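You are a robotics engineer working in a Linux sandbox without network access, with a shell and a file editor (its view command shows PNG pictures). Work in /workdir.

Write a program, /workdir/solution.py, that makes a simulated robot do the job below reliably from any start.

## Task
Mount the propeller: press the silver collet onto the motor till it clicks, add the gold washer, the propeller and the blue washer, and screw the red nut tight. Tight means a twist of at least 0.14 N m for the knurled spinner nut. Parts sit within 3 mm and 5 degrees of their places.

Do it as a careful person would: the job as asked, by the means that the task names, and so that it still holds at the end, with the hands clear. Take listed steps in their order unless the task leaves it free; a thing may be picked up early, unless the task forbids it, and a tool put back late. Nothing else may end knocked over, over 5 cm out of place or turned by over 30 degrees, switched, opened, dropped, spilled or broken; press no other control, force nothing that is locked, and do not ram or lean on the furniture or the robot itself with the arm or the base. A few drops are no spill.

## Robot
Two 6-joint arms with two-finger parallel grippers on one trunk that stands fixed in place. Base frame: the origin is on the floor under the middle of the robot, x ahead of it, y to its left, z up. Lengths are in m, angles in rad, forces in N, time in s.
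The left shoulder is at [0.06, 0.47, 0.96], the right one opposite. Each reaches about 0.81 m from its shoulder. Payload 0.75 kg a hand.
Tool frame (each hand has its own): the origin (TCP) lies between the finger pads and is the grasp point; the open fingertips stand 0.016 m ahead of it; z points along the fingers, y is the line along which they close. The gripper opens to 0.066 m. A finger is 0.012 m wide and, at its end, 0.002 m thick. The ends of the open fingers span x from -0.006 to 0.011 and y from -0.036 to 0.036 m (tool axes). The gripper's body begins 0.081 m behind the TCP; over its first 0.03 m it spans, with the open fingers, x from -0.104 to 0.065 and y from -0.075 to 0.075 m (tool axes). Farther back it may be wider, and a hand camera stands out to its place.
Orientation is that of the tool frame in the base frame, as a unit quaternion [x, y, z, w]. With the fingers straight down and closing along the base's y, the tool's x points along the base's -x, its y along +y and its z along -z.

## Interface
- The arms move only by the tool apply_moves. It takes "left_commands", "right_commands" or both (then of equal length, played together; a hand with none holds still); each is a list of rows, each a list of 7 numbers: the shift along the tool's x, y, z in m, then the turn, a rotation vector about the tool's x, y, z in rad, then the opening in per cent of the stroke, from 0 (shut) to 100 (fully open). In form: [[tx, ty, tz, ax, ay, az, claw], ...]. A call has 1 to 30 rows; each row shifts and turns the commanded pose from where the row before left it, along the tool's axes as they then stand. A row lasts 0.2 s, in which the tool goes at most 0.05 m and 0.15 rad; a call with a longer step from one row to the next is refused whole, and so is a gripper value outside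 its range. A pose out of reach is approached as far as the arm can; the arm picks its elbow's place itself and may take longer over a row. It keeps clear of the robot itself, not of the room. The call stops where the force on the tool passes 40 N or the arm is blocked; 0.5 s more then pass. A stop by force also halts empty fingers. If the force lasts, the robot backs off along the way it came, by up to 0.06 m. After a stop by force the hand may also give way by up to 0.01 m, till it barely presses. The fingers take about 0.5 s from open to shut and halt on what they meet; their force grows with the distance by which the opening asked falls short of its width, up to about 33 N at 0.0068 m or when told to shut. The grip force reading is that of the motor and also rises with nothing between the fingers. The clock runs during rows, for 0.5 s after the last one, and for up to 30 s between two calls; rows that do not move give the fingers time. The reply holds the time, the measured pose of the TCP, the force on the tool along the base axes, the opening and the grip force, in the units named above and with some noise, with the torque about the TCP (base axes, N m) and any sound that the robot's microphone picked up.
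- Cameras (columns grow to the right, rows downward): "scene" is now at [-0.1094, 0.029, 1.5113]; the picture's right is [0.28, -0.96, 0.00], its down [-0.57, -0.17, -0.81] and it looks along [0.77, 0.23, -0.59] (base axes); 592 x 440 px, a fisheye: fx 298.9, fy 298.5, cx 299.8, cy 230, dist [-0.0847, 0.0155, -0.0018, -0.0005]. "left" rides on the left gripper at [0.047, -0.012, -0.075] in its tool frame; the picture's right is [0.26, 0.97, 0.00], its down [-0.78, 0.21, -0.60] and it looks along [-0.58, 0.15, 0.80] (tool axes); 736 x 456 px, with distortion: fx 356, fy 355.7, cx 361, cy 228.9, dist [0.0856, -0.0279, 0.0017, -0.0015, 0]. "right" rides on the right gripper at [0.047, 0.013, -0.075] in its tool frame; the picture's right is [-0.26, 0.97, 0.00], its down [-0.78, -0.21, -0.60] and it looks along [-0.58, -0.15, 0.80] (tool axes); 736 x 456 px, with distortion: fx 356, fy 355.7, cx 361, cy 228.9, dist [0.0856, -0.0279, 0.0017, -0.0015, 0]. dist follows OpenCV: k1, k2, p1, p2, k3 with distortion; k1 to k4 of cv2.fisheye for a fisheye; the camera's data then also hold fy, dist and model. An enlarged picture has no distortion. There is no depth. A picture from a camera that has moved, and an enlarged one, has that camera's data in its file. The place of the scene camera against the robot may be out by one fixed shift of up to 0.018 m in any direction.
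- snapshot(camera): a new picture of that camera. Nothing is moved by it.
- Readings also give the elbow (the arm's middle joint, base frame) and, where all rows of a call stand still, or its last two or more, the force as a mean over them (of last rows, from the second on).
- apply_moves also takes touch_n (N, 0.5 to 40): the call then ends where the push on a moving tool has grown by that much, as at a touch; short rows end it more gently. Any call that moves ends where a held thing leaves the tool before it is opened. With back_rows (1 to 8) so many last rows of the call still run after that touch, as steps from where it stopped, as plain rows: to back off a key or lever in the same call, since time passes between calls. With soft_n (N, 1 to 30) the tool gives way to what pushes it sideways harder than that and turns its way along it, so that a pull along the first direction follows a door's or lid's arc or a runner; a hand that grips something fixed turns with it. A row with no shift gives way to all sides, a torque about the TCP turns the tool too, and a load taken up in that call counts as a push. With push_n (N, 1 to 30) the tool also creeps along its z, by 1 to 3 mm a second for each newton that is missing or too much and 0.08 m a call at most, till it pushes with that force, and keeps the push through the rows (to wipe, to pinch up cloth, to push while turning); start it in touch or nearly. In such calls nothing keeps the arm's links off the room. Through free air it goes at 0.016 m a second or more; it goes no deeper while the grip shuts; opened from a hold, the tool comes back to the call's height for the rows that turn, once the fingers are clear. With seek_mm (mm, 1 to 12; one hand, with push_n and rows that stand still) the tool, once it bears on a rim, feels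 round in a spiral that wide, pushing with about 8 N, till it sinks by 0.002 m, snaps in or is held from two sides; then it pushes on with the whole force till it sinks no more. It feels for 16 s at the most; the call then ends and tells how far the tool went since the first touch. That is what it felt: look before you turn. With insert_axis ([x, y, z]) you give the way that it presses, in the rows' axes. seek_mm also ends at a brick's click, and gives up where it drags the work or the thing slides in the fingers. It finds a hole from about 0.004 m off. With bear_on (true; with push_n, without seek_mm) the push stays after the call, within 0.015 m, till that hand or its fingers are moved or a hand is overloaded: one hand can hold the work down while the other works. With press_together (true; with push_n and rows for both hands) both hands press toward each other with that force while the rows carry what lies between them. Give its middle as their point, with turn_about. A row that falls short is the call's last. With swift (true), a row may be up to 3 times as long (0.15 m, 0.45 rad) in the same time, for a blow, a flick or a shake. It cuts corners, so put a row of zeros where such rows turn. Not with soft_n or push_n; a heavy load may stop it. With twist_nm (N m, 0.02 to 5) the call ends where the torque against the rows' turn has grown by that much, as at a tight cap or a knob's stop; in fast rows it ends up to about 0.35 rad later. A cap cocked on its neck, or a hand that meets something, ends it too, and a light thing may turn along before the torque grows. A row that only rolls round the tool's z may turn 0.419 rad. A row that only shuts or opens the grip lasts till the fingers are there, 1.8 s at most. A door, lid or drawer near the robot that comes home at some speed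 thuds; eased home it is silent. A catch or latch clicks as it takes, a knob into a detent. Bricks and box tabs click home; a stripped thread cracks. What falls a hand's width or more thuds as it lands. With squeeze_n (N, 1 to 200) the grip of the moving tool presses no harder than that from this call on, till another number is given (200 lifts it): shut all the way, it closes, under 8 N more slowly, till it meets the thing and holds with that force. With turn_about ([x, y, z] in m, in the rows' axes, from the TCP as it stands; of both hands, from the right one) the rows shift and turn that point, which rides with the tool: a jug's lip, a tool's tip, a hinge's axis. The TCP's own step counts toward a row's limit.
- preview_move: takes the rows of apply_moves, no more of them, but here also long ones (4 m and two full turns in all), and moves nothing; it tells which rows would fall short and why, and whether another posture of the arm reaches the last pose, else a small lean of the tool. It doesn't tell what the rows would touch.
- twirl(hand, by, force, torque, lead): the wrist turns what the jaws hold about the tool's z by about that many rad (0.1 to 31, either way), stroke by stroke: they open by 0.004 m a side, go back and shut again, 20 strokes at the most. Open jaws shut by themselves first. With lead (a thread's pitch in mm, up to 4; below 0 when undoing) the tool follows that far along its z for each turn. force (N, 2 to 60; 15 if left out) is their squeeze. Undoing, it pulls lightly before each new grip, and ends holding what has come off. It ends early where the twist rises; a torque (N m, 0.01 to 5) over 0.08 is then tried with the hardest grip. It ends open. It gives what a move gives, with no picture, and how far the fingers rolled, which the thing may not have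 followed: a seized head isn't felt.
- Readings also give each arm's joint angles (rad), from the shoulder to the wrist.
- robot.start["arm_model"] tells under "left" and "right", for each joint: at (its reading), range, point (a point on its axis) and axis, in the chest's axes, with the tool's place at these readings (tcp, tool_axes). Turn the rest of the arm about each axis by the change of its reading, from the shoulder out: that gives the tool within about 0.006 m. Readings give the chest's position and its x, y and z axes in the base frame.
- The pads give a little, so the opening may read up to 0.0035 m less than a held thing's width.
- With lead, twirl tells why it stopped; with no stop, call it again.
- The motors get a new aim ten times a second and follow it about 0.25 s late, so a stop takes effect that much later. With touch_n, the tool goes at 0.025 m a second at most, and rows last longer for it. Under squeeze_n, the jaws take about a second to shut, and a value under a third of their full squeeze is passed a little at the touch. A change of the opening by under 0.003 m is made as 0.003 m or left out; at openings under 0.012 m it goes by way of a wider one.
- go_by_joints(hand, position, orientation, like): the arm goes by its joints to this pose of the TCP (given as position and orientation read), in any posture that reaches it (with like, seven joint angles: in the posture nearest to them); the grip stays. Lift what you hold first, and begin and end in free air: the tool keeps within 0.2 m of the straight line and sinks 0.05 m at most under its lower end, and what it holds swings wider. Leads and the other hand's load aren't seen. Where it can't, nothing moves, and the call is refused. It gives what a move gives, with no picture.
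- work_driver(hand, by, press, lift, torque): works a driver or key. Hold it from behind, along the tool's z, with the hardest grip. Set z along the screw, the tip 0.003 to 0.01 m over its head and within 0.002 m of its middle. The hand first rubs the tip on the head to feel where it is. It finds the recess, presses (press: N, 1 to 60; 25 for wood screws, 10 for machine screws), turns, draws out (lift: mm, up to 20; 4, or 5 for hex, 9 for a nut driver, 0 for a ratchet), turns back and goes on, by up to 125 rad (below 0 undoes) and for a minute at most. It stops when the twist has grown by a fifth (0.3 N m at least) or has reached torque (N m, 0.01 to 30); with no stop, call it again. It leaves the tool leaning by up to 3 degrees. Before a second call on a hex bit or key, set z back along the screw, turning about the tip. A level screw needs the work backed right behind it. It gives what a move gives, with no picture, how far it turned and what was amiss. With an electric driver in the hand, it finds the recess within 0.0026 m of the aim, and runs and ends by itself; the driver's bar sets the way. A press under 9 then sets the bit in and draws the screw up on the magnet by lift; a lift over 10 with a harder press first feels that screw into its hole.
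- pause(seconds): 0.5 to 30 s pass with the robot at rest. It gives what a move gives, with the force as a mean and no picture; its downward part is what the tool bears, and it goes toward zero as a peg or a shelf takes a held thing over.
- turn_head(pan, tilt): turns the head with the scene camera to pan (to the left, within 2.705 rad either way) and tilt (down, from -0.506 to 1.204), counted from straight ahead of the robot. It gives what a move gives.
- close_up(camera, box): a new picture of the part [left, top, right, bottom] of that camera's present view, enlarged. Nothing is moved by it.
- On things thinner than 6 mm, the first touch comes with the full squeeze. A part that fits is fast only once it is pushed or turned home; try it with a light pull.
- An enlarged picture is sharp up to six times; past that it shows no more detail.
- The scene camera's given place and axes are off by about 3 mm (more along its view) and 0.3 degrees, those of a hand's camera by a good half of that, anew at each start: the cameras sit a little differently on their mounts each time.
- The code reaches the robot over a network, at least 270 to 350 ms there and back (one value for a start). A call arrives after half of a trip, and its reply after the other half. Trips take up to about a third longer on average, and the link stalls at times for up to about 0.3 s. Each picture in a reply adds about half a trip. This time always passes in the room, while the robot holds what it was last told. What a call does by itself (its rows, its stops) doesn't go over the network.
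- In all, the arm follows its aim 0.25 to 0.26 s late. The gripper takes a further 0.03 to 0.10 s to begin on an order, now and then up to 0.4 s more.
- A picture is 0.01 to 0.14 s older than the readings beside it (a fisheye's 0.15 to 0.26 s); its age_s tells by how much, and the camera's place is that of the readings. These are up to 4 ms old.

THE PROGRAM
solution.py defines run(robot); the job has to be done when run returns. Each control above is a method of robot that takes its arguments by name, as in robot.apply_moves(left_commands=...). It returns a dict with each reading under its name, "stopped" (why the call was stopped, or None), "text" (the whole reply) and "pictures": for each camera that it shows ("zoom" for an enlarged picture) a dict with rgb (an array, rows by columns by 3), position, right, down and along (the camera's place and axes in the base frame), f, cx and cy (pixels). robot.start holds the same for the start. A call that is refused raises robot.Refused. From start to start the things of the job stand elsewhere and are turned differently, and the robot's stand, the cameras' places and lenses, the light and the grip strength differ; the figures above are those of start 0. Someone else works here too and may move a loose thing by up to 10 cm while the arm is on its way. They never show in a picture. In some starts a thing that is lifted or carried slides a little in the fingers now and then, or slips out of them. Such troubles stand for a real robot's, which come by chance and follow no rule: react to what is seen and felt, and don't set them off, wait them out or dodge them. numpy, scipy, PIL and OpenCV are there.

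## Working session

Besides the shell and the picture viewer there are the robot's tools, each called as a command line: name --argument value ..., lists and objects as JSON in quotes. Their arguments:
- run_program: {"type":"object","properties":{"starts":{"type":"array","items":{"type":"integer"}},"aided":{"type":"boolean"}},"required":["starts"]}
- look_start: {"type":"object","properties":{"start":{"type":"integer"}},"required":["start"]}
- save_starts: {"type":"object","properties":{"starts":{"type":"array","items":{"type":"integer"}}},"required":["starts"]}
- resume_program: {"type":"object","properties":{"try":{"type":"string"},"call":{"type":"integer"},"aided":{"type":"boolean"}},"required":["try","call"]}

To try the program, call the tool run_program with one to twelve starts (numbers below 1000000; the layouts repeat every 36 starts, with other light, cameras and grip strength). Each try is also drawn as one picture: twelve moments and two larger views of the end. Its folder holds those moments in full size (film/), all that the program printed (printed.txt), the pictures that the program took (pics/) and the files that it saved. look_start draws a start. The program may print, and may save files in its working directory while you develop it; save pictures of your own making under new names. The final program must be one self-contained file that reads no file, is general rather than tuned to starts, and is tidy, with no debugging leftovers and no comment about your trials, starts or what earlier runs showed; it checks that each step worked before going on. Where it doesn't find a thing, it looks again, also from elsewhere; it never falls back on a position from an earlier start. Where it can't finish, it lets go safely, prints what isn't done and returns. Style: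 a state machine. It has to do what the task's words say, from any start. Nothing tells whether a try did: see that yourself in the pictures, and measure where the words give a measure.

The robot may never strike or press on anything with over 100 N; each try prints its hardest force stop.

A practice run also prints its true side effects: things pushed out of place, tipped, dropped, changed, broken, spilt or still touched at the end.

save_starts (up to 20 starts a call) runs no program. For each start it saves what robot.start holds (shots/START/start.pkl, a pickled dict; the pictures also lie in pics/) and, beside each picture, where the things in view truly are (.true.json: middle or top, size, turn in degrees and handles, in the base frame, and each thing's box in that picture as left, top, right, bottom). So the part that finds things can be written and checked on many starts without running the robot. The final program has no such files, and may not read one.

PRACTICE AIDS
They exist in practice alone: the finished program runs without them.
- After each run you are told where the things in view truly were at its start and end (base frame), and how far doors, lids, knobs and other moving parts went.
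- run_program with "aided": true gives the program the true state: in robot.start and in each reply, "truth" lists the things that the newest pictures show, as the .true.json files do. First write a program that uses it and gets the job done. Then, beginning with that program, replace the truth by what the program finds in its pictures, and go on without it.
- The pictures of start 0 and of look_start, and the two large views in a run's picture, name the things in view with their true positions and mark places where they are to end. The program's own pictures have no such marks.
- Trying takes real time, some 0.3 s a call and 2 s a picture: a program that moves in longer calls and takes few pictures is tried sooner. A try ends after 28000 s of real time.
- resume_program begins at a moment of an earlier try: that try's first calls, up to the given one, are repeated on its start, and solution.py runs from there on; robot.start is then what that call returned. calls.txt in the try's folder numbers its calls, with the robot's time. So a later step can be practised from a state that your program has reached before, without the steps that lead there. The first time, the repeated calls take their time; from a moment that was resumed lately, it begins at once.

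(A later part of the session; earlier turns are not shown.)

```bash
cd /workdir; wc -l src/*.py; cat src/00_head.py src/10_geometry.py src/55_arm.py
```

```text
    24 src/00_head.py
    77 src/10_geometry.py
   147 src/20_view.py
    36 src/25_hand.py
   275 src/30_shapes.py
    24 src/35_parts.py
   159 src/38_search.py
   116 src/40_bench.py
   125 src/50_kinematics.py
   184 src/55_arm.py
    78 src/60_eyes.py
   102 src/65_room.py
   253 src/70_plan.py
    67 src/75_wrench.py
   529 src/80_job.py
  2196 total
"""Mount a propeller: collet, gold washer, propeller, blue washer and spinner nut.

The head camera maps the bench.  The grain of the bench top in that map tells where a hand
camera truly is, which calibrates the soft arms.  Parts are located by fitting their outlines
to the pictures, on the bench, in the fingers and on the motor.  A state machine takes each
part through finding, picking, aligning, seating and checking, and then screws the nut tight.

Lengths are in metres and angles in radians; poses are 4 x 4 matrices in the base frame.
"""
import collections
import enum
import itertools
from dataclasses import dataclass

import cv2
import numpy as np
from scipy.optimize import least_squares
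from scipy.spatial.distance import cdist
from scipy.spatial.transform import Rotation

MM = 0.001
DEG = np.pi / 180
UP = np.array([0.0, 0.0, 1.0])
BENCH_Z = 0.86


# ---------------------------------------------------------------- geometry

def unit(v):
    v = np.asarray(v, float)
    return v / (np.linalg.norm(v, axis=-1, keepdims=True) + 1e-12)


def norm(v):
    return np.linalg.norm(v, axis=-1)


def wrap(angle):
    return (angle + np.pi) % (2 * np.pi) - np.pi


def rot(vector):
    return Rotation.from_rotvec(vector).as_matrix()


def rotvec(matrix):
    return Rotation.from_matrix(matrix).as_rotvec()


def frame(position=(0.0, 0.0, 0.0), axes=np.eye(3)):
    """Pose, or stack of poses, from positions and rotation matrices."""
    position, axes = np.asarray(position, float), np.asarray(axes, float)
    pose = np.zeros(np.broadcast_shapes(position.shape[:-1], axes.shape[:-2]) + (4, 4))
    pose[..., :3, :3], pose[..., :3, 3], pose[..., 3, 3] = axes, position, 1.0
    return pose


def spin(axis, angle):
    """Pose, or stack of poses, that turns about the x, y or z axis (0, 1, 2)."""
    angle = np.asarray(angle, float)
    pose = np.broadcast_to(np.eye(4), angle.shape + (4, 4)).copy()
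    i, j = (axis + 1) % 3, (axis + 2) % 3
    pose[..., i, i] = pose[..., j, j] = np.cos(angle)
    pose[..., j, i], pose[..., i, j] = np.sin(angle), -np.sin(angle)
    return pose


def inverse(pose):
    axes = np.swapaxes(pose[..., :3, :3], -1, -2)
    return frame(-(axes @ pose[..., :3, 3:])[..., 0], axes)


def apply(pose, points):
    return np.asarray(points) @ pose[:3, :3].T + pose[:3, 3]


def shifted(pose, shift):
    return frame(pose[..., :3, 3] + shift, pose[..., :3, :3])


def nudged(pose, step):
    """The pose shifted by step[:3] and turned about its own origin by step[3:], in base axes."""
    return frame(pose[:3, 3] + step[:3], rot(step[3:]) @ pose[:3, :3])


def difference(pose, other):
    """The step that nudges `other` onto `pose`."""
    return np.r_[pose[:3, 3] - other[:3, 3], rotvec(pose[:3, :3] @ other[:3, :3].T)]


def angle_between(a, b):
    return np.arccos(np.clip(np.sum(unit(a) * unit(b), -1), -1, 1))


def grid(*ranges):
    return np.stack(np.meshgrid(*ranges, indexing="ij"), -1).reshape(-1, len(ranges))


def span(half, step):
    count = int(round(half / step))
    return step * np.arange(-count, count + 1)


# ---------------------------------------------------------------- moving an arm

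FULL_OPENING = 66 * MM
# How far each joint yields to one newton metre.
GIVE = np.array([0.2, 0.19, 0.2, 0.65, 0.6, 2.0]) * DEG


def softness(angles):
    """Each joint's sag under gravity and its play from friction, at (a stack of) joint angles."""
    load = 0.72 * np.sin(angles[..., 1:2]) + 0.44 * np.sin(angles[..., 1:2] + angles[..., 2:3]) + 0.03
    sag = np.array([0, 0, -0.45, 0, 0, 0]) + load * np.array([0, -1.25, 0, 0, 0, 0])
    play = np.array([0.12, 0.15, 0.35, 0.1, 0.2, 0.08]) + np.abs(load) * np.array([0, 0.6, 0, 0, 0, 0])
    return sag * DEG, play * DEG


class Interrupted(Exception):
    """A move did not get to its end."""


class Arm:
    """One arm: its readings, the joint angles that it is commanded to, and its moves.

    A soft joint rests short of its command by its sag under gravity, and by its play against
    the way it came.  Moves add both to the command.
    """

    def __init__(self, robot, side):
        self.robot, self.side = robot, side
        start = robot.start
        self.outward = 1 if side == "left" else -1
        self.shoulder = np.array(start["chest position"]) + (0.06, 0.47 * self.outward, 0.0)
        mount = inverse(self.read_pose(start)) @ View.of(start["pictures"][side]).pose
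        self.model = ArmModel(self.shoulder, mount)
        self.heard = ""
        self.note(start)
        self.aim, self.opening = None, FULL_OPENING
        self.home = solve(self.shoulder, frame((0.25, 0.58 * self.outward, 1.12)) @ spin(1, np.pi))

    def read_pose(self, reply):
        return frame(reply[self.side + "_position"],
                     Rotation.from_quat(reply[self.side + "_orientation"]).as_matrix())

    def note(self, reply):
        self.reply = reply
        self.angles = solve(self.shoulder, self.read_pose(reply))
        self.width = reply[self.side + "_gripper_width"]
        self.heard += str(reply.get("heard", ""))

    @property
    def pose(self):
        return self.model.tool(self.angles)

    @property
    def parked(self):
        return np.abs(self.angles - self.home).max() < 0.1

    def raised(self, angles, height):
        """The same posture with the whole arm swung up at the shoulder, by so much at the hand."""
        reach = norm((forward(self.shoulder, angles)[:3, 3] - self.shoulder)[:2])
        return angles - height / reach * np.eye(6)[1]

    def send(self, steps, **options):
        rows = np.c_[steps, np.full(len(steps), 100 * self.opening / FULL_OPENING)]
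        self.note(self.robot.apply_moves(**{self.side + "_commands": rows.tolist()}, **options))
        return self.reply["stopped"]

    def regain(self):
        """Set the commanded pose outright, where it is in doubt."""
        if self.aim is None:
            aim = self.angles + softness(self.angles)[0]
            pose = forward(self.shoulder, aim)
            quaternion = Rotation.from_matrix(pose[:3, :3]).as_quat()
            self.note(self.robot.go_by_joints(
                hand=self.side, position=pose[:3, 3].tolist(), orientation=quaternion.tolist(),
                like=list(self.reply[self.side + "_joint angles"])))
            self.aim = aim

    def command(self, aims, **options):
        """Command the joints through these angles, one row each; tells why it stopped, if so."""
        for first in range(0, len(aims), 30):
            chunk = np.vstack([self.aim, aims[first:first + 30]])
            poses = forward(self.shoulder, chunk)
            steps = inverse(poses[:-1]) @ poses[1:]
            stopped = self.send(np.c_[steps[:, :3, 3], rotvec(steps[:, :3, :3])], **options)
            self.aim = None if stopped else chunk[-1]
            if stopped:
                return stopped
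        return None

    def aims_for(self, path, afresh, dwell=1):
        """The commands that take the joints through the angles of the path.

        Unless it starts afresh, a joint that goes on the way it came keeps the lead that it has.
        """
        if self.model.room(path).min() < min(self.model.room(self.angles), 0) - 0.12:
            raise Interrupted("the pose is out of reach")
        self.regain()
        path = np.vstack([self.angles, path])
        steps = np.diff(path, axis=0)
        way = np.sign(steps) * (np.abs(steps).sum(0) > 0.03 * DEG)
        way = np.vstack([way[:1], way])
        sag, play = softness(path)
        most = play[0] + 0.6 * DEG
        lead = np.clip(self.aim - self.angles - sag[0], -most, most) * (not afresh)
        aims = path + sag + np.where((way == 0) | (way * lead > play), lead, way * play)
        return np.vstack([aims, *[aims[-1]] * dwell])

    def follow(self, path, afresh=False, dwell=1):
        stopped = self.command(self.aims_for(path, afresh, dwell))
        if stopped:
            raise Interrupted(stopped)

    def rows_for(self, start, end, speed):
        """How many rows a move in joint space needs at this share of the top speed."""
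        poses = forward(self.shoulder, np.linspace(start, end, 13))
        steps = inverse(poses[:-1]) @ poses[1:]
        need = max(norm(steps[:, :3, 3]).max() / 0.045, norm(rotvec(steps[:, :3, :3])).max() / 0.14)
        return max(1, int(np.ceil(12 * need / speed)))

    def travel(self, waypoints, speed=0.55):
        """Go through the waypoints, straight in joint space."""
        path = []
        for start, end in zip([self.angles, *waypoints], waypoints):
            count = self.rows_for(start, end, speed) + 1
            t = np.arange(1, count + 1) / count
            share = t - 0.4 * np.sin(2 * np.pi * t) / (2 * np.pi)
            path.extend(start + share[:, None] * (end - start))
        self.follow(np.array(path), afresh=True)
        if np.abs(self.angles - path[-1]).max() > 5 * DEG:
            self.aim = None
            raise Interrupted("the arm fell short")

    def glide(self, target, step=6 * MM, afresh=False):
        """Go along the straight line to the target pose."""
        start = self.pose
        change = difference(target, start)
        count = max(1, int(np.ceil(max(norm(change[:3]) / step, norm(change[3:]) / 0.05))))
        poses = np.array([nudged(start, change * k / count) for k in range(1, count + 1)])
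        self.follow(self.model.angles(poses), afresh)

    def settle(self, target, sideways, upward, tries=5):
        """Creep up to the target pose in small corrections."""
        for _ in range(tries):
            pose = self.pose
            error = difference(target, pose)
            level = abs(error[2]) < upward
            if level and norm(error[:2]) < sideways and norm(error[3:]) < 1.5 * DEG:
                break
            error[2] *= not level
            moved = self.model.tool(self.angles + 1e-4 * np.eye(6))
            weights = 1 / np.r_[0.2 * MM, 0.2 * MM, 0.8 * MM, [0.5 * DEG] * 3]
            rows = np.array([difference(p, pose) for p in moved]).T / 1e-4 * weights[:, None]
            ease = np.array([0.5, 0.01 if level else 0.5, 0.5, 0.3, 0.3, 0.5]) * DEG
            step = np.linalg.solve(rows.T @ rows + np.diag(ease ** -2), rows.T @ (error * weights))
            self.follow(self.angles + 0.8 * step[None], dwell=0)

    def seek(self):
        """Go down and feel round, till what the hand holds has slipped on and sinks no more."""
        self.regain()
        lower = self.model.angles(shifted(self.pose, -10 * MM * UP))
        step = inverse(forward(self.shoulder, self.angles)) @ forward(self.shoulder, lower)
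        self.aim = None
        self.send(np.zeros((2, 6)), push_n=6, seek_mm=6, insert_axis=unit(step[:3, 3]).tolist())

    def push(self, force, point):
        """Bear straight up (below zero: down) at the point, by the joints' springs alone."""
        self.regain()
        moved = self.model.tool(self.angles + 1e-4 * np.eye(6)) @ inverse(self.pose)
        torques = force * (moved[:, 2] @ np.r_[point, 1] - point[2]) / 1e-4
        sag, play = softness(self.angles)
        aim = self.angles + sag + GIVE * torques + play * np.tanh(torques / 0.3)
        return self.command(np.linspace(self.aim, aim, 5)[[1, 2, 3, 4, 4]])

    def grip(self, opening, squeeze=200):
        self.opening = opening
        if self.send(np.zeros((1, 6)), squeeze_n=squeeze):
            self.aim = None

    def withdraw(self, opening):
        """Open the fingers so far, and draw them up and away."""
        self.grip(opening)
        self.travel([self.raised(self.angles, 55 * MM)], speed=0.25)
```

```bash
cd /workdir; cat src/75_wrench.py src/80_job.py
```

```text
# ---------------------------------------------------------------- turning the nut

PITCH = 1.25 * MM


class Wrench:
    """An arm that turns the nut by strokes: clockwise with shut fingers, and back with open ones.

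    The hand goes round the nut at a lean, as it seldom reaches straight above it.  The fingers
    pinch at `grasp` (the tool's pose in the frame of the nut) when a stroke begins.
    """

    OPENING = 41 * MM

    def __init__(self, arm, grasp, sweep):
        self.arm, self.grasp, self.sweep = arm, grasp, sweep
        self.done, self.droop = 0.0, np.zeros(3)

    @classmethod
    def best(cls, arms, room, nut):
        """The wrench with the longest easy stroke and the most upright hand; or None."""
        step, best, most = 5 * DEG, None, 0.0
        turns = spin(2, np.arange(72) * step)
        for arm, grip in itertools.product(arms, grips(range(-50, 51, 10), (10, 30, 0))):
            tools = nut @ turns @ grip.pose
            angles, higher = arm.model.angles(tools), arm.model.angles(shifted(tools, 15 * MM * UP))
            easy = np.minimum(arm.model.room(angles), arm.model.room(higher)) > 0.12
            easy &= np.abs(np.roll(angles, 1, 0) - angles).max(1) < 3 * step
            if easy.sum() * step <= most:
                continue
            easy[easy] = room.clearance(arm, angles[easy], grip.width, grip.opening) > 5 * MM
            runs = np.cumprod([np.roll(easy, k) for k in range(72)], 0).sum(0)
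            sweep = (runs.max() - 1) * step
            if sweep * np.cos(grip.lean) > most:
                most = sweep * np.cos(grip.lean)
                best = cls(arm, turns[runs.argmax()] @ grip.pose, sweep)
        return best

    def angles(self, nut, turn):
        """The joint angles at so far into the stroke."""
        return self.arm.model.angles(shifted(nut @ spin(2, -turn) @ self.grasp, self.droop))

    def path(self, nut, end, step):
        count = int(np.ceil(abs(end - self.done) / step)) + 1
        return self.angles(nut, np.linspace(self.done, end, max(count, 2))[1:])

    def turn(self, nut, squeeze, step, **options):
        """Grip the nut and make one stroke; tells why it stopped short, if so."""
        arm = self.arm
        arm.grip(0, squeeze)
        if abs(arm.width - 2 * NUT.radius) > 6 * MM:
            raise Interrupted("the fingers missed the nut")
        stopped = arm.command(arm.aims_for(self.path(nut, self.sweep, step), True), **options)
        offset = inverse(nut) @ arm.pose @ inverse(self.grasp)
        middle = self.sweep / 2
        self.done = np.clip(middle + wrap(-np.arctan2(offset[1, 0], offset[0, 0]) - middle), 0, self.sweep)
        return stopped

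    def back(self, nut):
        """Open and go back to where a stroke begins, learning how far the hand droops there."""
        self.arm.grip(self.OPENING)
        self.arm.follow(self.path(nut, 0.0, 0.13), afresh=True)
        self.done = 0.0
        error = (nut @ self.grasp - self.arm.pose)[:3, 3]
        self.droop = np.clip(self.droop + (0.3, 0.3, 0.5) * error, -8 * MM, 8 * MM)


# ---------------------------------------------------------------- the job

ORDER = (COLLET, GOLD, PROPELLER, BLUE, NUT)
BOSS_TOP, SHAFT_TIP = 102 * MM, 118 * MM
STUD_TIP = BOSS_TOP + COLLET.height
SEATS = dict(zip(ORDER, BOSS_TOP + np.array([0, 5, 18, 30, 35]) * MM))
TIPS = {shape: SHAFT_TIP if shape is COLLET else STUD_TIP for shape in ORDER}
HOVER = 22 * MM
SEATED = 2.5 * MM
# The nut has to take 0.14 N m.  The twist is reckoned from the motors, hence the margin.
TWIST = 0.22
# Tool poses for calibrating the left arm (x, y, z, lean, roll); mirrored for the right one.
CALIBRATION = ((0.33, 0.30, 1.07, 0.0, -0.5), (0.36, 0.08, 1.06, 0.3, 0.6),
               (0.43, -0.02, 1.07, 0.55, -0.9), (0.47, 0.22, 1.05, 0.5, -2.0))
# Where, from the motor, the hand cameras look for a part that the head camera does not show.
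SWEEP_SPOTS = ((0.09, 0.0), (-0.06, -0.08), (-0.06, 0.08), (0.0, -0.18), (0.0, 0.2),
               (-0.05, -0.34), (-0.05, 0.34), (0.12, -0.2), (0.12, 0.2))
MOST_VISITS = 15


class State(enum.Enum):
    CALIBRATE = enum.auto()
    SURVEY = enum.auto()
    INSPECT = enum.auto()
    SWEEP = enum.auto()
    CHOOSE = enum.auto()
    PICK = enum.auto()
    SET_DOWN = enum.auto()
    ALIGN = enum.auto()
    SEAT = enum.auto()
    PRESS = enum.auto()
    ENGAGE = enum.auto()
    RELEASE = enum.auto()
    CHECK = enum.auto()
    REACH = enum.auto()
    SCREW = enum.auto()
    TIGHTEN = enum.auto()
    RECOVER = enum.auto()
    GIVE_UP = enum.auto()
    DONE = enum.auto()


class Job:
    """The state machine.  Each state is a method that returns the next state."""

    def __init__(self, robot):
        self.robot = robot
        self.arms = [Arm(robot, side) for side in ("left", "right")]
        self.eyes = Eyes(robot)
        self.motor = self.block = None
        # By part: its pose on the bench, the poses at which it may lie, its pose on the motor.
        self.loose, self.leads, self.mounted = {}, collections.defaultdict(list), {}
        # The part in work; `grasp` is the tool's pose in its frame for as long as it is carried.
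        self.part = self.planner = self.plan = self.grasp = None
        self.failures, self.misses = [], 0
        self.clicked = self.tight = False
        self.wrench = self.nut = None
        self.visits = collections.Counter()

    def run(self, state=State.CALIBRATE):
        while state is not State.DONE:
            self.visits[state, len(self.mounted)] += 1
            if self.tries(state) > MOST_VISITS:
                state = State.GIVE_UP
            state = self.step(state)

    def step(self, state):
        try:
            return getattr(self, state.name.lower())()
        except (Interrupted, self.robot.Refused) as trouble:
            print(f"{state.name} was interrupted: {trouble}")
            return State.DONE if state is State.GIVE_UP else State.RECOVER

    def tries(self, state):
        return self.visits[state, len(self.mounted)]

    # ---- shared helpers

    @property
    def wanted(self):
        return [shape for shape in ORDER if shape not in self.mounted]

    @property
    def stack(self):
        return [(MOTOR, self.motor), *self.mounted.items()]

    def room(self, without=None):
        guessed = [(shape, leads[0][0]) for shape, leads in self.leads.items() if leads]
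        things = [*self.mounted.items(), *self.loose.items(), *guessed]
        if self.nut is not None:
            things.append((NUT, self.nut))
        return Room(self.motor, self.block, [t for t in things if t[0] is not without])

    def on_motor(self, height):
        return shifted(self.motor, height * UP)

    def go(self, arm, angles):
        """Take the arm to these joint angles, once the other one is out of the way."""
        self.park(*(other for other in self.arms if other is not arm))
        load = None if self.grasp is None else apply(inverse(self.grasp), bulk(self.part))[::3]
        arm.travel(self.room().route(arm, angles, load))

    def park(self, *arms):
        for arm in arms:
            if not arm.parked:
                arm.travel([arm.home] if self.motor is None else self.room().route(arm, arm.home))

    # ---- finding things

    def calibrate(self):
        """Find out where the cameras and the hands truly are, and where the motor stands."""
        self.park(*self.arms)
        self.eyes.survey()
        bench, shots = self.eyes.map, []
        for arm in self.arms:
            for x, y, z, lean, roll in CALIBRATION:
                position = np.array([x, y * arm.outward, z])
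                heading = np.arctan2(*(position - arm.shoulder)[1::-1])
                roll = roll * arm.outward + 0.4 * np.sin(2 * (self.tries(State.CALIBRATE) - 1))
                arm.travel([solve(arm.shoulder, frame(position) @ spin(2, heading)
                                  @ spin(1, np.pi - lean) @ spin(2, roll))])
                view = self.eyes.snapshot(arm.side)
                angles = solve(arm.shoulder, view.pose @ inverse(arm.model.mount))
                matches = bench.place(view, True)
                if matches:
                    shots.append((arm.model, angles, view.pose, matches[0], rays_to(bench.camera, matches[1])))
            self.park(arm)
        if any(sum(shot[0] is arm.model for shot in shots) < 2 for arm in self.arms):
            return State.CALIBRATE
        correction, poses = calibrate(bench.camera, [arm.model for arm in self.arms], shots)
        self.eyes.correct_head(correction)
        for (model, angles, *_), pose in zip(shots, poses):
            model.sightings.append((angles, pose))
        bench = self.eyes.map
        spots = grid(np.arange(0.26, 0.62, 2 * MM), np.arange(-0.32, 0.45, 2 * MM))
        fits = [fit(bench.tiles, MOTOR, pose, leeway((2, 2, 0.01), 0))
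                for pose in search(bench.top, MOTOR, spots, 2)]
        fits = [found for found in fits if found.convincing]
        if not fits:
            return State.CALIBRATE
        self.motor = max(fits, key=lambda found: found.score).pose
        return self.take_stock()

    def survey(self):
        self.park(*self.arms)
        self.eyes.survey()
        return self.take_stock()

    def take_stock(self):
        """Keep the parts that the new map shows unmoved, and search it for the others."""
        bench = self.eyes.map
        spots = self.motor[:2, 3] + grid(np.arange(-0.2, 0.15, 2 * MM), np.arange(-0.42, 0.42, 2 * MM))
        for shape in self.wanted:
            pose = self.loose.pop(shape, None)
            if pose is not None and fit(bench.tiles, shape, pose, leeway(0.7, 1.5), self.stack).convincing:
                self.loose[shape] = pose
            else:
                self.leads[shape] = self.leads_in(bench.top, bench.tiles, shape, spots)
        return State.INSPECT

    def leads_in(self, top, views, shape, spots):
        """Poses at which the part may lie, the likeliest first, each with a view that shows it."""
        spots = spots[norm(spots - self.motor[:2, 3]) > 26 * MM]
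        leads = []
        for pose in search(top, shape, spots, 12 if shape is COLLET else 3):
            found = fit(views, shape, pose, leeway((2, 2, 0.01), (4, 4, 5)), self.stack)
            alone = look_up(top, top.colour("wood"), halo(top, shape, found.pose)).mean()
            failed = sum(norm(tool[:3, 3] - found.pose[:3, 3]) < 25 * MM for tool in self.failures)
            view = min(views, key=lambda v: v.off_centre(pose[:3, 3]))
            leads.append((found.score * (0.5 + alone ** 2) * 0.7 ** failed, found.pose, view))
        leads.sort(key=lambda lead: -lead[0])
        return [(pose, view) for promise, pose, view in leads[:7] if promise > 0.15 * leads[0][0]]

    def look_at(self, point, seen_from, without=None):
        """Bring a hand camera to see the point from another side; gives that arm, or None."""
        arm, angles = viewpoint(self.arms, self.room(without), point, seen_from)
        if arm:
            arm.opening = FULL_OPENING
            self.go(arm, angles)
        return arm

    def identify(self, shape):
        """Look closely at each lead, until one of them is surely the part; gives the best fit."""
        best = Fit(np.eye(4))
        while self.leads[shape] and best.score < 0.14:
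            pose, view = self.leads[shape].pop(0)
            middle = apply(pose, shape.middle)
            arm = self.look_at(middle, view.eye, shape)
            if arm:
                views = [view, self.eyes.from_hand(arm, middle, 0.14)]
                found = triangulate(views, shape, pose, self.motor, self.stack)
                best = max(best, found, key=lambda f: f.score)
        return best

    def inspect(self):
        for shape in self.wanted:
            found = self.identify(shape)
            if found.score > 0.09:
                self.loose[shape], self.leads[shape] = levelled(found.pose), []
                if shape is BLUE and found.pose[2, 3] > BENCH_Z + 14 * MM:
                    self.block = find_block(self.eyes.map.top, found.pose)
        if self.wanted[0] in self.loose:
            self.misses = 0
            return State.CHOOSE
        self.misses += 1
        return State.CHECK if self.misses % 5 == 1 else State.SWEEP

    def sweep(self):
        """Search one more stretch of the bench with a hand camera."""
        shape = self.wanted[0]
        offset = SWEEP_SPOTS[(self.tries(State.SWEEP) - 1) % len(SWEEP_SPOTS)]
        point = self.motor[:3, 3] + (*offset, 0)
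        arm = self.look_at(point, self.eyes.wide.eye)
        if arm:
            top = self.eyes.around_hand(arm).from_above(point[:2] - 0.2, (500, 500), 0.8 * MM)
            spots = point[:2] + grid(span(0.13, 2 * MM), span(0.13, 2 * MM))
            self.leads[shape] = self.leads_in(top, [top], shape, spots)[:2]
        return State.INSPECT

    # ---- moving a part

    def nut_in_the_way(self):
        """Whether the nut lies on the propeller, or where the mounted blades will cover it."""
        if NUT not in self.loose:
            return False
        nut = apply(self.loose[NUT], NUT.skin[0])
        return (cdist(nut, apply(self.loose[PROPELLER], bulk(PROPELLER))).min() < 6 * MM
                or norm(nut.mean(0) - self.motor[:3, 3]) < 0.1)

    def plan_for(self, shape, aside=False):
        """Plan to mount the part, or just to lay it aside; tells whether there is a way."""
        self.part, pose = shape, self.loose[shape]
        self.planner = Planner(self.arms, shape, self.on_motor(SEATS[shape]), TIPS[shape] + HOVER - SEATS[shape],
                               self.room(shape), self.eyes.wide.eye, self.failures)
        self.plan = Plan(np.inf) if aside else self.planner.direct(pose)
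        if self.plan.cost > RELAY_COST:
            relayed = self.planner.by_relay(pose, free_rests(self.eyes.map.top, self.planner.room, shape))
            self.plan = min(self.plan, relayed, key=lambda plan: plan.cost)
        return self.plan.arm is not None

    def choose(self):
        shape = self.wanted[0]
        if shape is PROPELLER and self.nut_in_the_way() and self.plan_for(NUT, aside=True):
            return State.PICK
        if self.plan_for(shape):
            return State.PICK
        del self.loose[shape]
        return State.SURVEY

    def pick(self):
        arm, shape, pose = self.plan.arm, self.part, self.plan.origin
        out = way_out(pose, self.planner.room)
        arm.opening = self.plan.grip.opening
        self.go(arm, arm.model.angles(shifted(pose @ self.plan.grasp, out)))
        view = self.eyes.from_hand(arm, apply(pose, shape.middle), 0.09)
        found = fit([view], shape, pose, leeway((1.5, 1.5, 0.7), 1.5), self.stack)
        del self.loose[shape]
        target = found.pose @ self.plan.grasp
        self.failures.append(target)
        if not found.convincing:
            return State.SURVEY
        arm.glide(shifted(target, 0.35 * out))
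        arm.settle(shifted(target, 0.35 * out), 1.5 * MM, 4 * MM)
        arm.glide(shifted(target, 1.0 * MM * UP), 4 * MM)
        arm.settle(target, 1.2 * MM, 1.2 * MM)
        arm.grip(0)
        if self.holding():
            arm.glide(shifted(arm.pose, out))
        if not self.holding():
            return State.RECOVER
        self.failures.pop()
        self.grasp = self.plan.grasp
        return State.ALIGN if self.plan.relay is None else State.SET_DOWN

    def holding(self):
        return self.plan.grip.fits(self.plan.arm.width)

    def held_pose(self):
        return self.plan.arm.pose @ inverse(self.grasp)

    def measure_grasp(self):
        """Look at the part in the fingers; tells whether it was seen there."""
        if not self.holding():
            raise Interrupted("the part has slipped out")
        arm, shape = self.plan.arm, self.part
        views = [self.eyes.from_hand(arm, apply(self.held_pose(), shape.middle), 0.09),
                 self.eyes.from_head(apply(self.held_pose(), shape.middle), arm)]
        found = in_fingers(views, shape, self.held_pose(), arm.pose, self.stack)
        if found.support > 0.1:
            self.grasp = inverse(found.pose) @ arm.pose
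        return found.support > 0.1

    def set_down(self):
        """Lay the part on the bench: where it was planned, or on any free spot, or where it was."""
        plan, arm = self.plan, self.plan.arm
        choices = ([] if plan.relay is None else [plan.relay],
                   free_rests(self.eyes.map.top, self.planner.room, self.part))
        rest = plan.origin
        for rests in choices:
            landing = self.planner.landing(plan, self.grasp, rests)
            if landing is not None:
                rest = landing
                break
        self.go(arm, arm.model.angles(shifted(rest @ self.grasp, LIFT * UP)))
        self.measure_grasp()
        arm.glide(shifted(rest @ self.grasp, 8 * MM * UP))
        arm.glide(shifted(rest @ self.grasp, -1.5 * MM * UP), 2 * MM)
        arm.push(-3, self.held_pose()[:3, 3])
        self.grasp = None
        arm.withdraw(plan.grip.opening)
        return State.SURVEY

    # ---- putting it on the motor

    def tool_for(self, height):
        """The tool's pose that holds the part upright on the motor's axis at this height."""
        heading = self.held_pose()[:3, 0]
        return self.on_motor(height) @ spin(2, np.arctan2(heading[1], heading[0])) @ self.grasp

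    def height(self):
        return self.held_pose()[2, 3] - BENCH_Z

    def align(self):
        """Bring the part over the motor, from the side that suits, and see how it is held."""
        arm, grip, room, before = self.plan.arm, self.plan.grip, self.room(), self.grasp
        costs = self.planner.mounting(arm, self.grasp)
        if self.part is PROPELLER:
            for pose in self.loose.values():
                gaps = [norm((apply(self.motor @ turn, BLADES) - pose[:3, 3])[:, :2]).min() for turn in AROUND]
                costs = costs + np.maximum(3 - np.array(gaps) / 0.04, 0) ** 2
        tools = self.planner.seat @ AROUND @ self.grasp
        _, index = cheapest(costs, lambda k: tightness(10 * MM + room.clearance(
            arm, arm.model.angles(tools[k][None]), grip.width, grip.opening)[0]))
        if index is None:
            return State.SET_DOWN
        self.go(arm, arm.model.angles(shifted(tools[index], self.planner.rise * UP)))
        if not self.measure_grasp():
            return State.SET_DOWN
        swing = angle_between(before[2, :3], self.grasp[2, :3])
        return State.ALIGN if swing > 8 * DEG else State.SEAT

    def seat(self):
        """Feel the part onto the shaft or the stud, and down as far as it goes."""
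        arm, shape, tip = self.plan.arm, self.part, TIPS[self.part]
        arm.heard = ""
        arm.glide(self.tool_for(tip + 8 * MM), 4 * MM)
        arm.settle(self.tool_for(tip + 7 * MM), 1.5 * MM, 5 * MM)
        arm.seek()
        if self.height() > tip - 2 * MM or norm((self.held_pose() - self.motor)[:2, 3]) > 4 * MM:
            return self.lift_off()
        if shape is NUT:
            return State.ENGAGE
        for _ in range(2):
            if self.height() > SEATS[shape] + 5 * MM and self.holding():
                arm.glide(self.tool_for(self.height()), afresh=True)
                arm.seek()
        return State.PRESS if shape is COLLET else State.RELEASE

    def lift_off(self):
        """Draw the part up from the motor, to try once more."""
        arm = self.plan.arm
        arm.glide(shifted(arm.pose, (TIPS[self.part] + 12 * MM - self.height()) * UP), 4 * MM, afresh=True)
        return State.SET_DOWN if self.tries(State.SEAT) % 4 == 0 else State.ALIGN

    def is_fast(self):
        """Whether the held part stays where it is under a light pull."""
        arm, before = self.plan.arm, self.held_pose()[:3, 3]
        arm.push(6, before)
        fast = self.held_pose()[2, 3] - before[2] < 2.5 * MM
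        arm.push(0, before)
        return fast

    def press(self):
        """Press the collet down, harder and harder, until it clicks."""
        arm = self.plan.arm
        arm.glide(self.tool_for(self.height() - MM), afresh=True)
        for force in (8, 13, 17, 21, 25, 29, 33):
            if "snap" in arm.heard or arm.push(-force, self.held_pose()[:3, 3]):
                break
        arm.push(0, self.held_pose()[:3, 3])
        self.clicked = "snap" in arm.heard or "click" in arm.heard or self.is_fast()
        return State.RELEASE if self.clicked else self.lift_off()

    def engage(self):
        """Turn the nut, lightly pressed on, as far as this grasp allows, so that its thread takes."""
        arm, room = self.plan.arm, self.room()
        turns = self.motor @ spin(2, -np.arange(0, 100, 4) * DEG) @ inverse(self.motor)
        path = arm.model.angles(turns @ self.tool_for(self.height() - 3 * MM))
        easy = (arm.model.room(path) > 0.02) & (room.clearance(arm, path, 0, self.plan.grip.opening) > -2 * MM)
        easy[1:] &= np.abs(np.diff(path, axis=0)).max(1) < 15 * DEG
        easy[0] = True
        arm.command(arm.aims_for(path[np.cumprod(easy) > 0], True))
        if self.tries(State.ENGAGE) > 2 or self.is_fast():
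            return State.RELEASE
        return self.lift_off()

    def release(self):
        self.plan.arm.regain()
        self.grasp = None
        self.plan.arm.withdraw(self.plan.grip.opening)
        return State.CHECK

    def seat_of(self, shape):
        """Where the part belongs, given how high the one below it was seen to sit."""
        below = ORDER[ORDER.index(shape) - 1]
        lift = self.mounted[below][2, 3] - BENCH_Z - SEATS[below] if below in self.mounted else 0
        return self.on_motor(SEATS[shape] + lift)

    def check(self):
        """See whether the next part sits on the motor: from the head and, in doubt, from a hand."""
        shape = self.wanted[0]
        seat, rise = self.seat_of(shape), TIPS[shape] - SEATS[shape]
        middle = apply(seat, shape.middle)
        self.park(*self.arms)
        views = [self.eyes.from_head(middle)]
        found = on_axis(views, shape, seat, rise, self.stack)
        if not found.convincing and self.tries(State.CHECK) % 2 == 0:
            arm = self.look_at(middle, views[0].eye)
            views = [self.eyes.from_hand(arm, middle)] if arm else views
            found = on_axis(views, shape, seat, rise, self.stack)
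        self.nut = None
        if not found.convincing:
            return State.SURVEY
        self.loose.pop(shape, None)
        self.leads[shape] = []
        seated = (found.pose[2, 3] - seat[2, 3] < SEATED and angle_between(found.pose[:3, 2], UP) < 5 * DEG)
        if shape is NUT and not (seated and self.tight):
            self.nut, self.tight = self.on_motor(found.pose[2, 3] - BENCH_Z), False
            return State.REACH
        if not seated or not self.clicked:
            self.loose[shape] = found.pose
            return State.CHOOSE
        self.mounted[shape] = found.pose
        self.failures.clear()
        print(f"The {shape.name} is mounted.")
        if self.wanted:
            return State.SURVEY
        self.park(*self.arms)
        return State.DONE

    # ---- screwing the nut down

    def reach(self):
        """Choose how to turn the nut, and put the open fingers round it."""
        swept = [(PROPELLER, self.mounted[PROPELLER] @ turn) for turn in AROUND[:18:2]]
        self.wrench = Wrench.best(self.arms, Room(self.motor, None, swept), self.seat_of(NUT))
        if self.wrench is None:
            return State.GIVE_UP
        arm, angles = self.wrench.arm, self.wrench.angles(self.nut, 0.0)
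        arm.opening = Wrench.OPENING + 9 * MM
        self.go(arm, arm.raised(angles, 60 * MM))
        arm.travel([angles], speed=0.2)
        arm.settle(self.nut @ self.wrench.grasp, 2 * MM, 2.5 * MM)
        return State.SCREW if self.measure_nut() else State.RECOVER

    def measure_nut(self):
        """Look at the nut between the open fingers; tells whether it was seen there."""
        arm, middle = self.wrench.arm, apply(self.nut, NUT.middle)
        views = [self.eyes.from_hand(arm, middle, 0.09), self.eyes.from_head(middle, arm)]
        found = on_axis(views, NUT, self.seat_of(NUT), STUD_TIP - SEATS[NUT], self.stack)
        if found.convincing:
            self.nut = self.on_motor(found.pose[2, 3] - BENCH_Z)
        return found.convincing

    def thread_left(self):
        return self.nut[2, 3] - self.seat_of(NUT)[2, 3]

    def screw(self):
        """Run the nut down for up to two turns, with a light grip that would slip at its seat."""
        before = self.thread_left()
        advance = PITCH * self.wrench.sweep / (2 * np.pi)
        strokes = int(min(before - 0.4 * MM, 2.2 * PITCH) / advance)
        for _ in range(strokes):
            stopped = self.wrench.turn(self.nut, 10, 0.12)
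            if stopped:
                raise Interrupted(stopped)
            self.nut = shifted(self.nut, -advance * UP)
            self.wrench.back(self.nut)
        if strokes > 0 and not self.measure_nut():
            return State.RECOVER
        stalled = before - self.thread_left() < 0.3 * strokes * advance
        return State.TIGHTEN if strokes < 1 or stalled or self.thread_left() < PITCH else State.SCREW

    def tighten(self):
        """Turn with a firm grip, until the nut has resisted the twist in two strokes running."""
        squeeze = 24 if self.tries(State.TIGHTEN) == 1 else 200
        resisted = 0
        for _ in range(int(2.5 * np.pi / self.wrench.sweep) + 3):
            stopped = self.wrench.turn(self.nut, squeeze, 0.06, twist_nm=TWIST) or ""
            self.wrench.back(self.nut)
            resisted = resisted + 1 if "twist" in stopped or "torque" in stopped else 0
            if resisted == 2:
                self.tight = True
                self.wrench.arm.withdraw(Wrench.OPENING + 9 * MM)
                return State.CHECK
        return State.SCREW if self.measure_nut() else State.RECOVER

    # ---- when something goes wrong

    def recover(self):
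        """Go on with the part if it is still in the fingers; else get clear and look again."""
        if self.grasp is not None:
            arm = self.plan.arm
            arm.grip(0)
            on_shaft = norm((self.held_pose() - self.motor)[:2, 3]) < 3 * MM and self.height() < TIPS[self.part]
            if self.holding() and not on_shaft:
                arm.travel([arm.raised(arm.angles, 25 * MM)], speed=0.25)
                mounts = self.plan.relay is None and self.tries(State.RECOVER) % 3 > 0
                return State.ALIGN if mounts else State.SET_DOWN
            self.grasp = None
        for arm in self.arms:
            if not arm.parked:
                arm.withdraw(min(max(arm.opening, arm.width + 12 * MM), FULL_OPENING))
        return State.CALIBRATE if self.motor is None else State.CHECK

    def give_up(self):
        print("Not mounted:", ", ".join(shape.name for shape in self.wanted))
        if self.grasp is not None and self.holding():
            self.set_down()
        self.grasp = None
        self.recover()
        self.park(*self.arms)
        return State.DONE


def run(robot):
    Job(robot).run()
```

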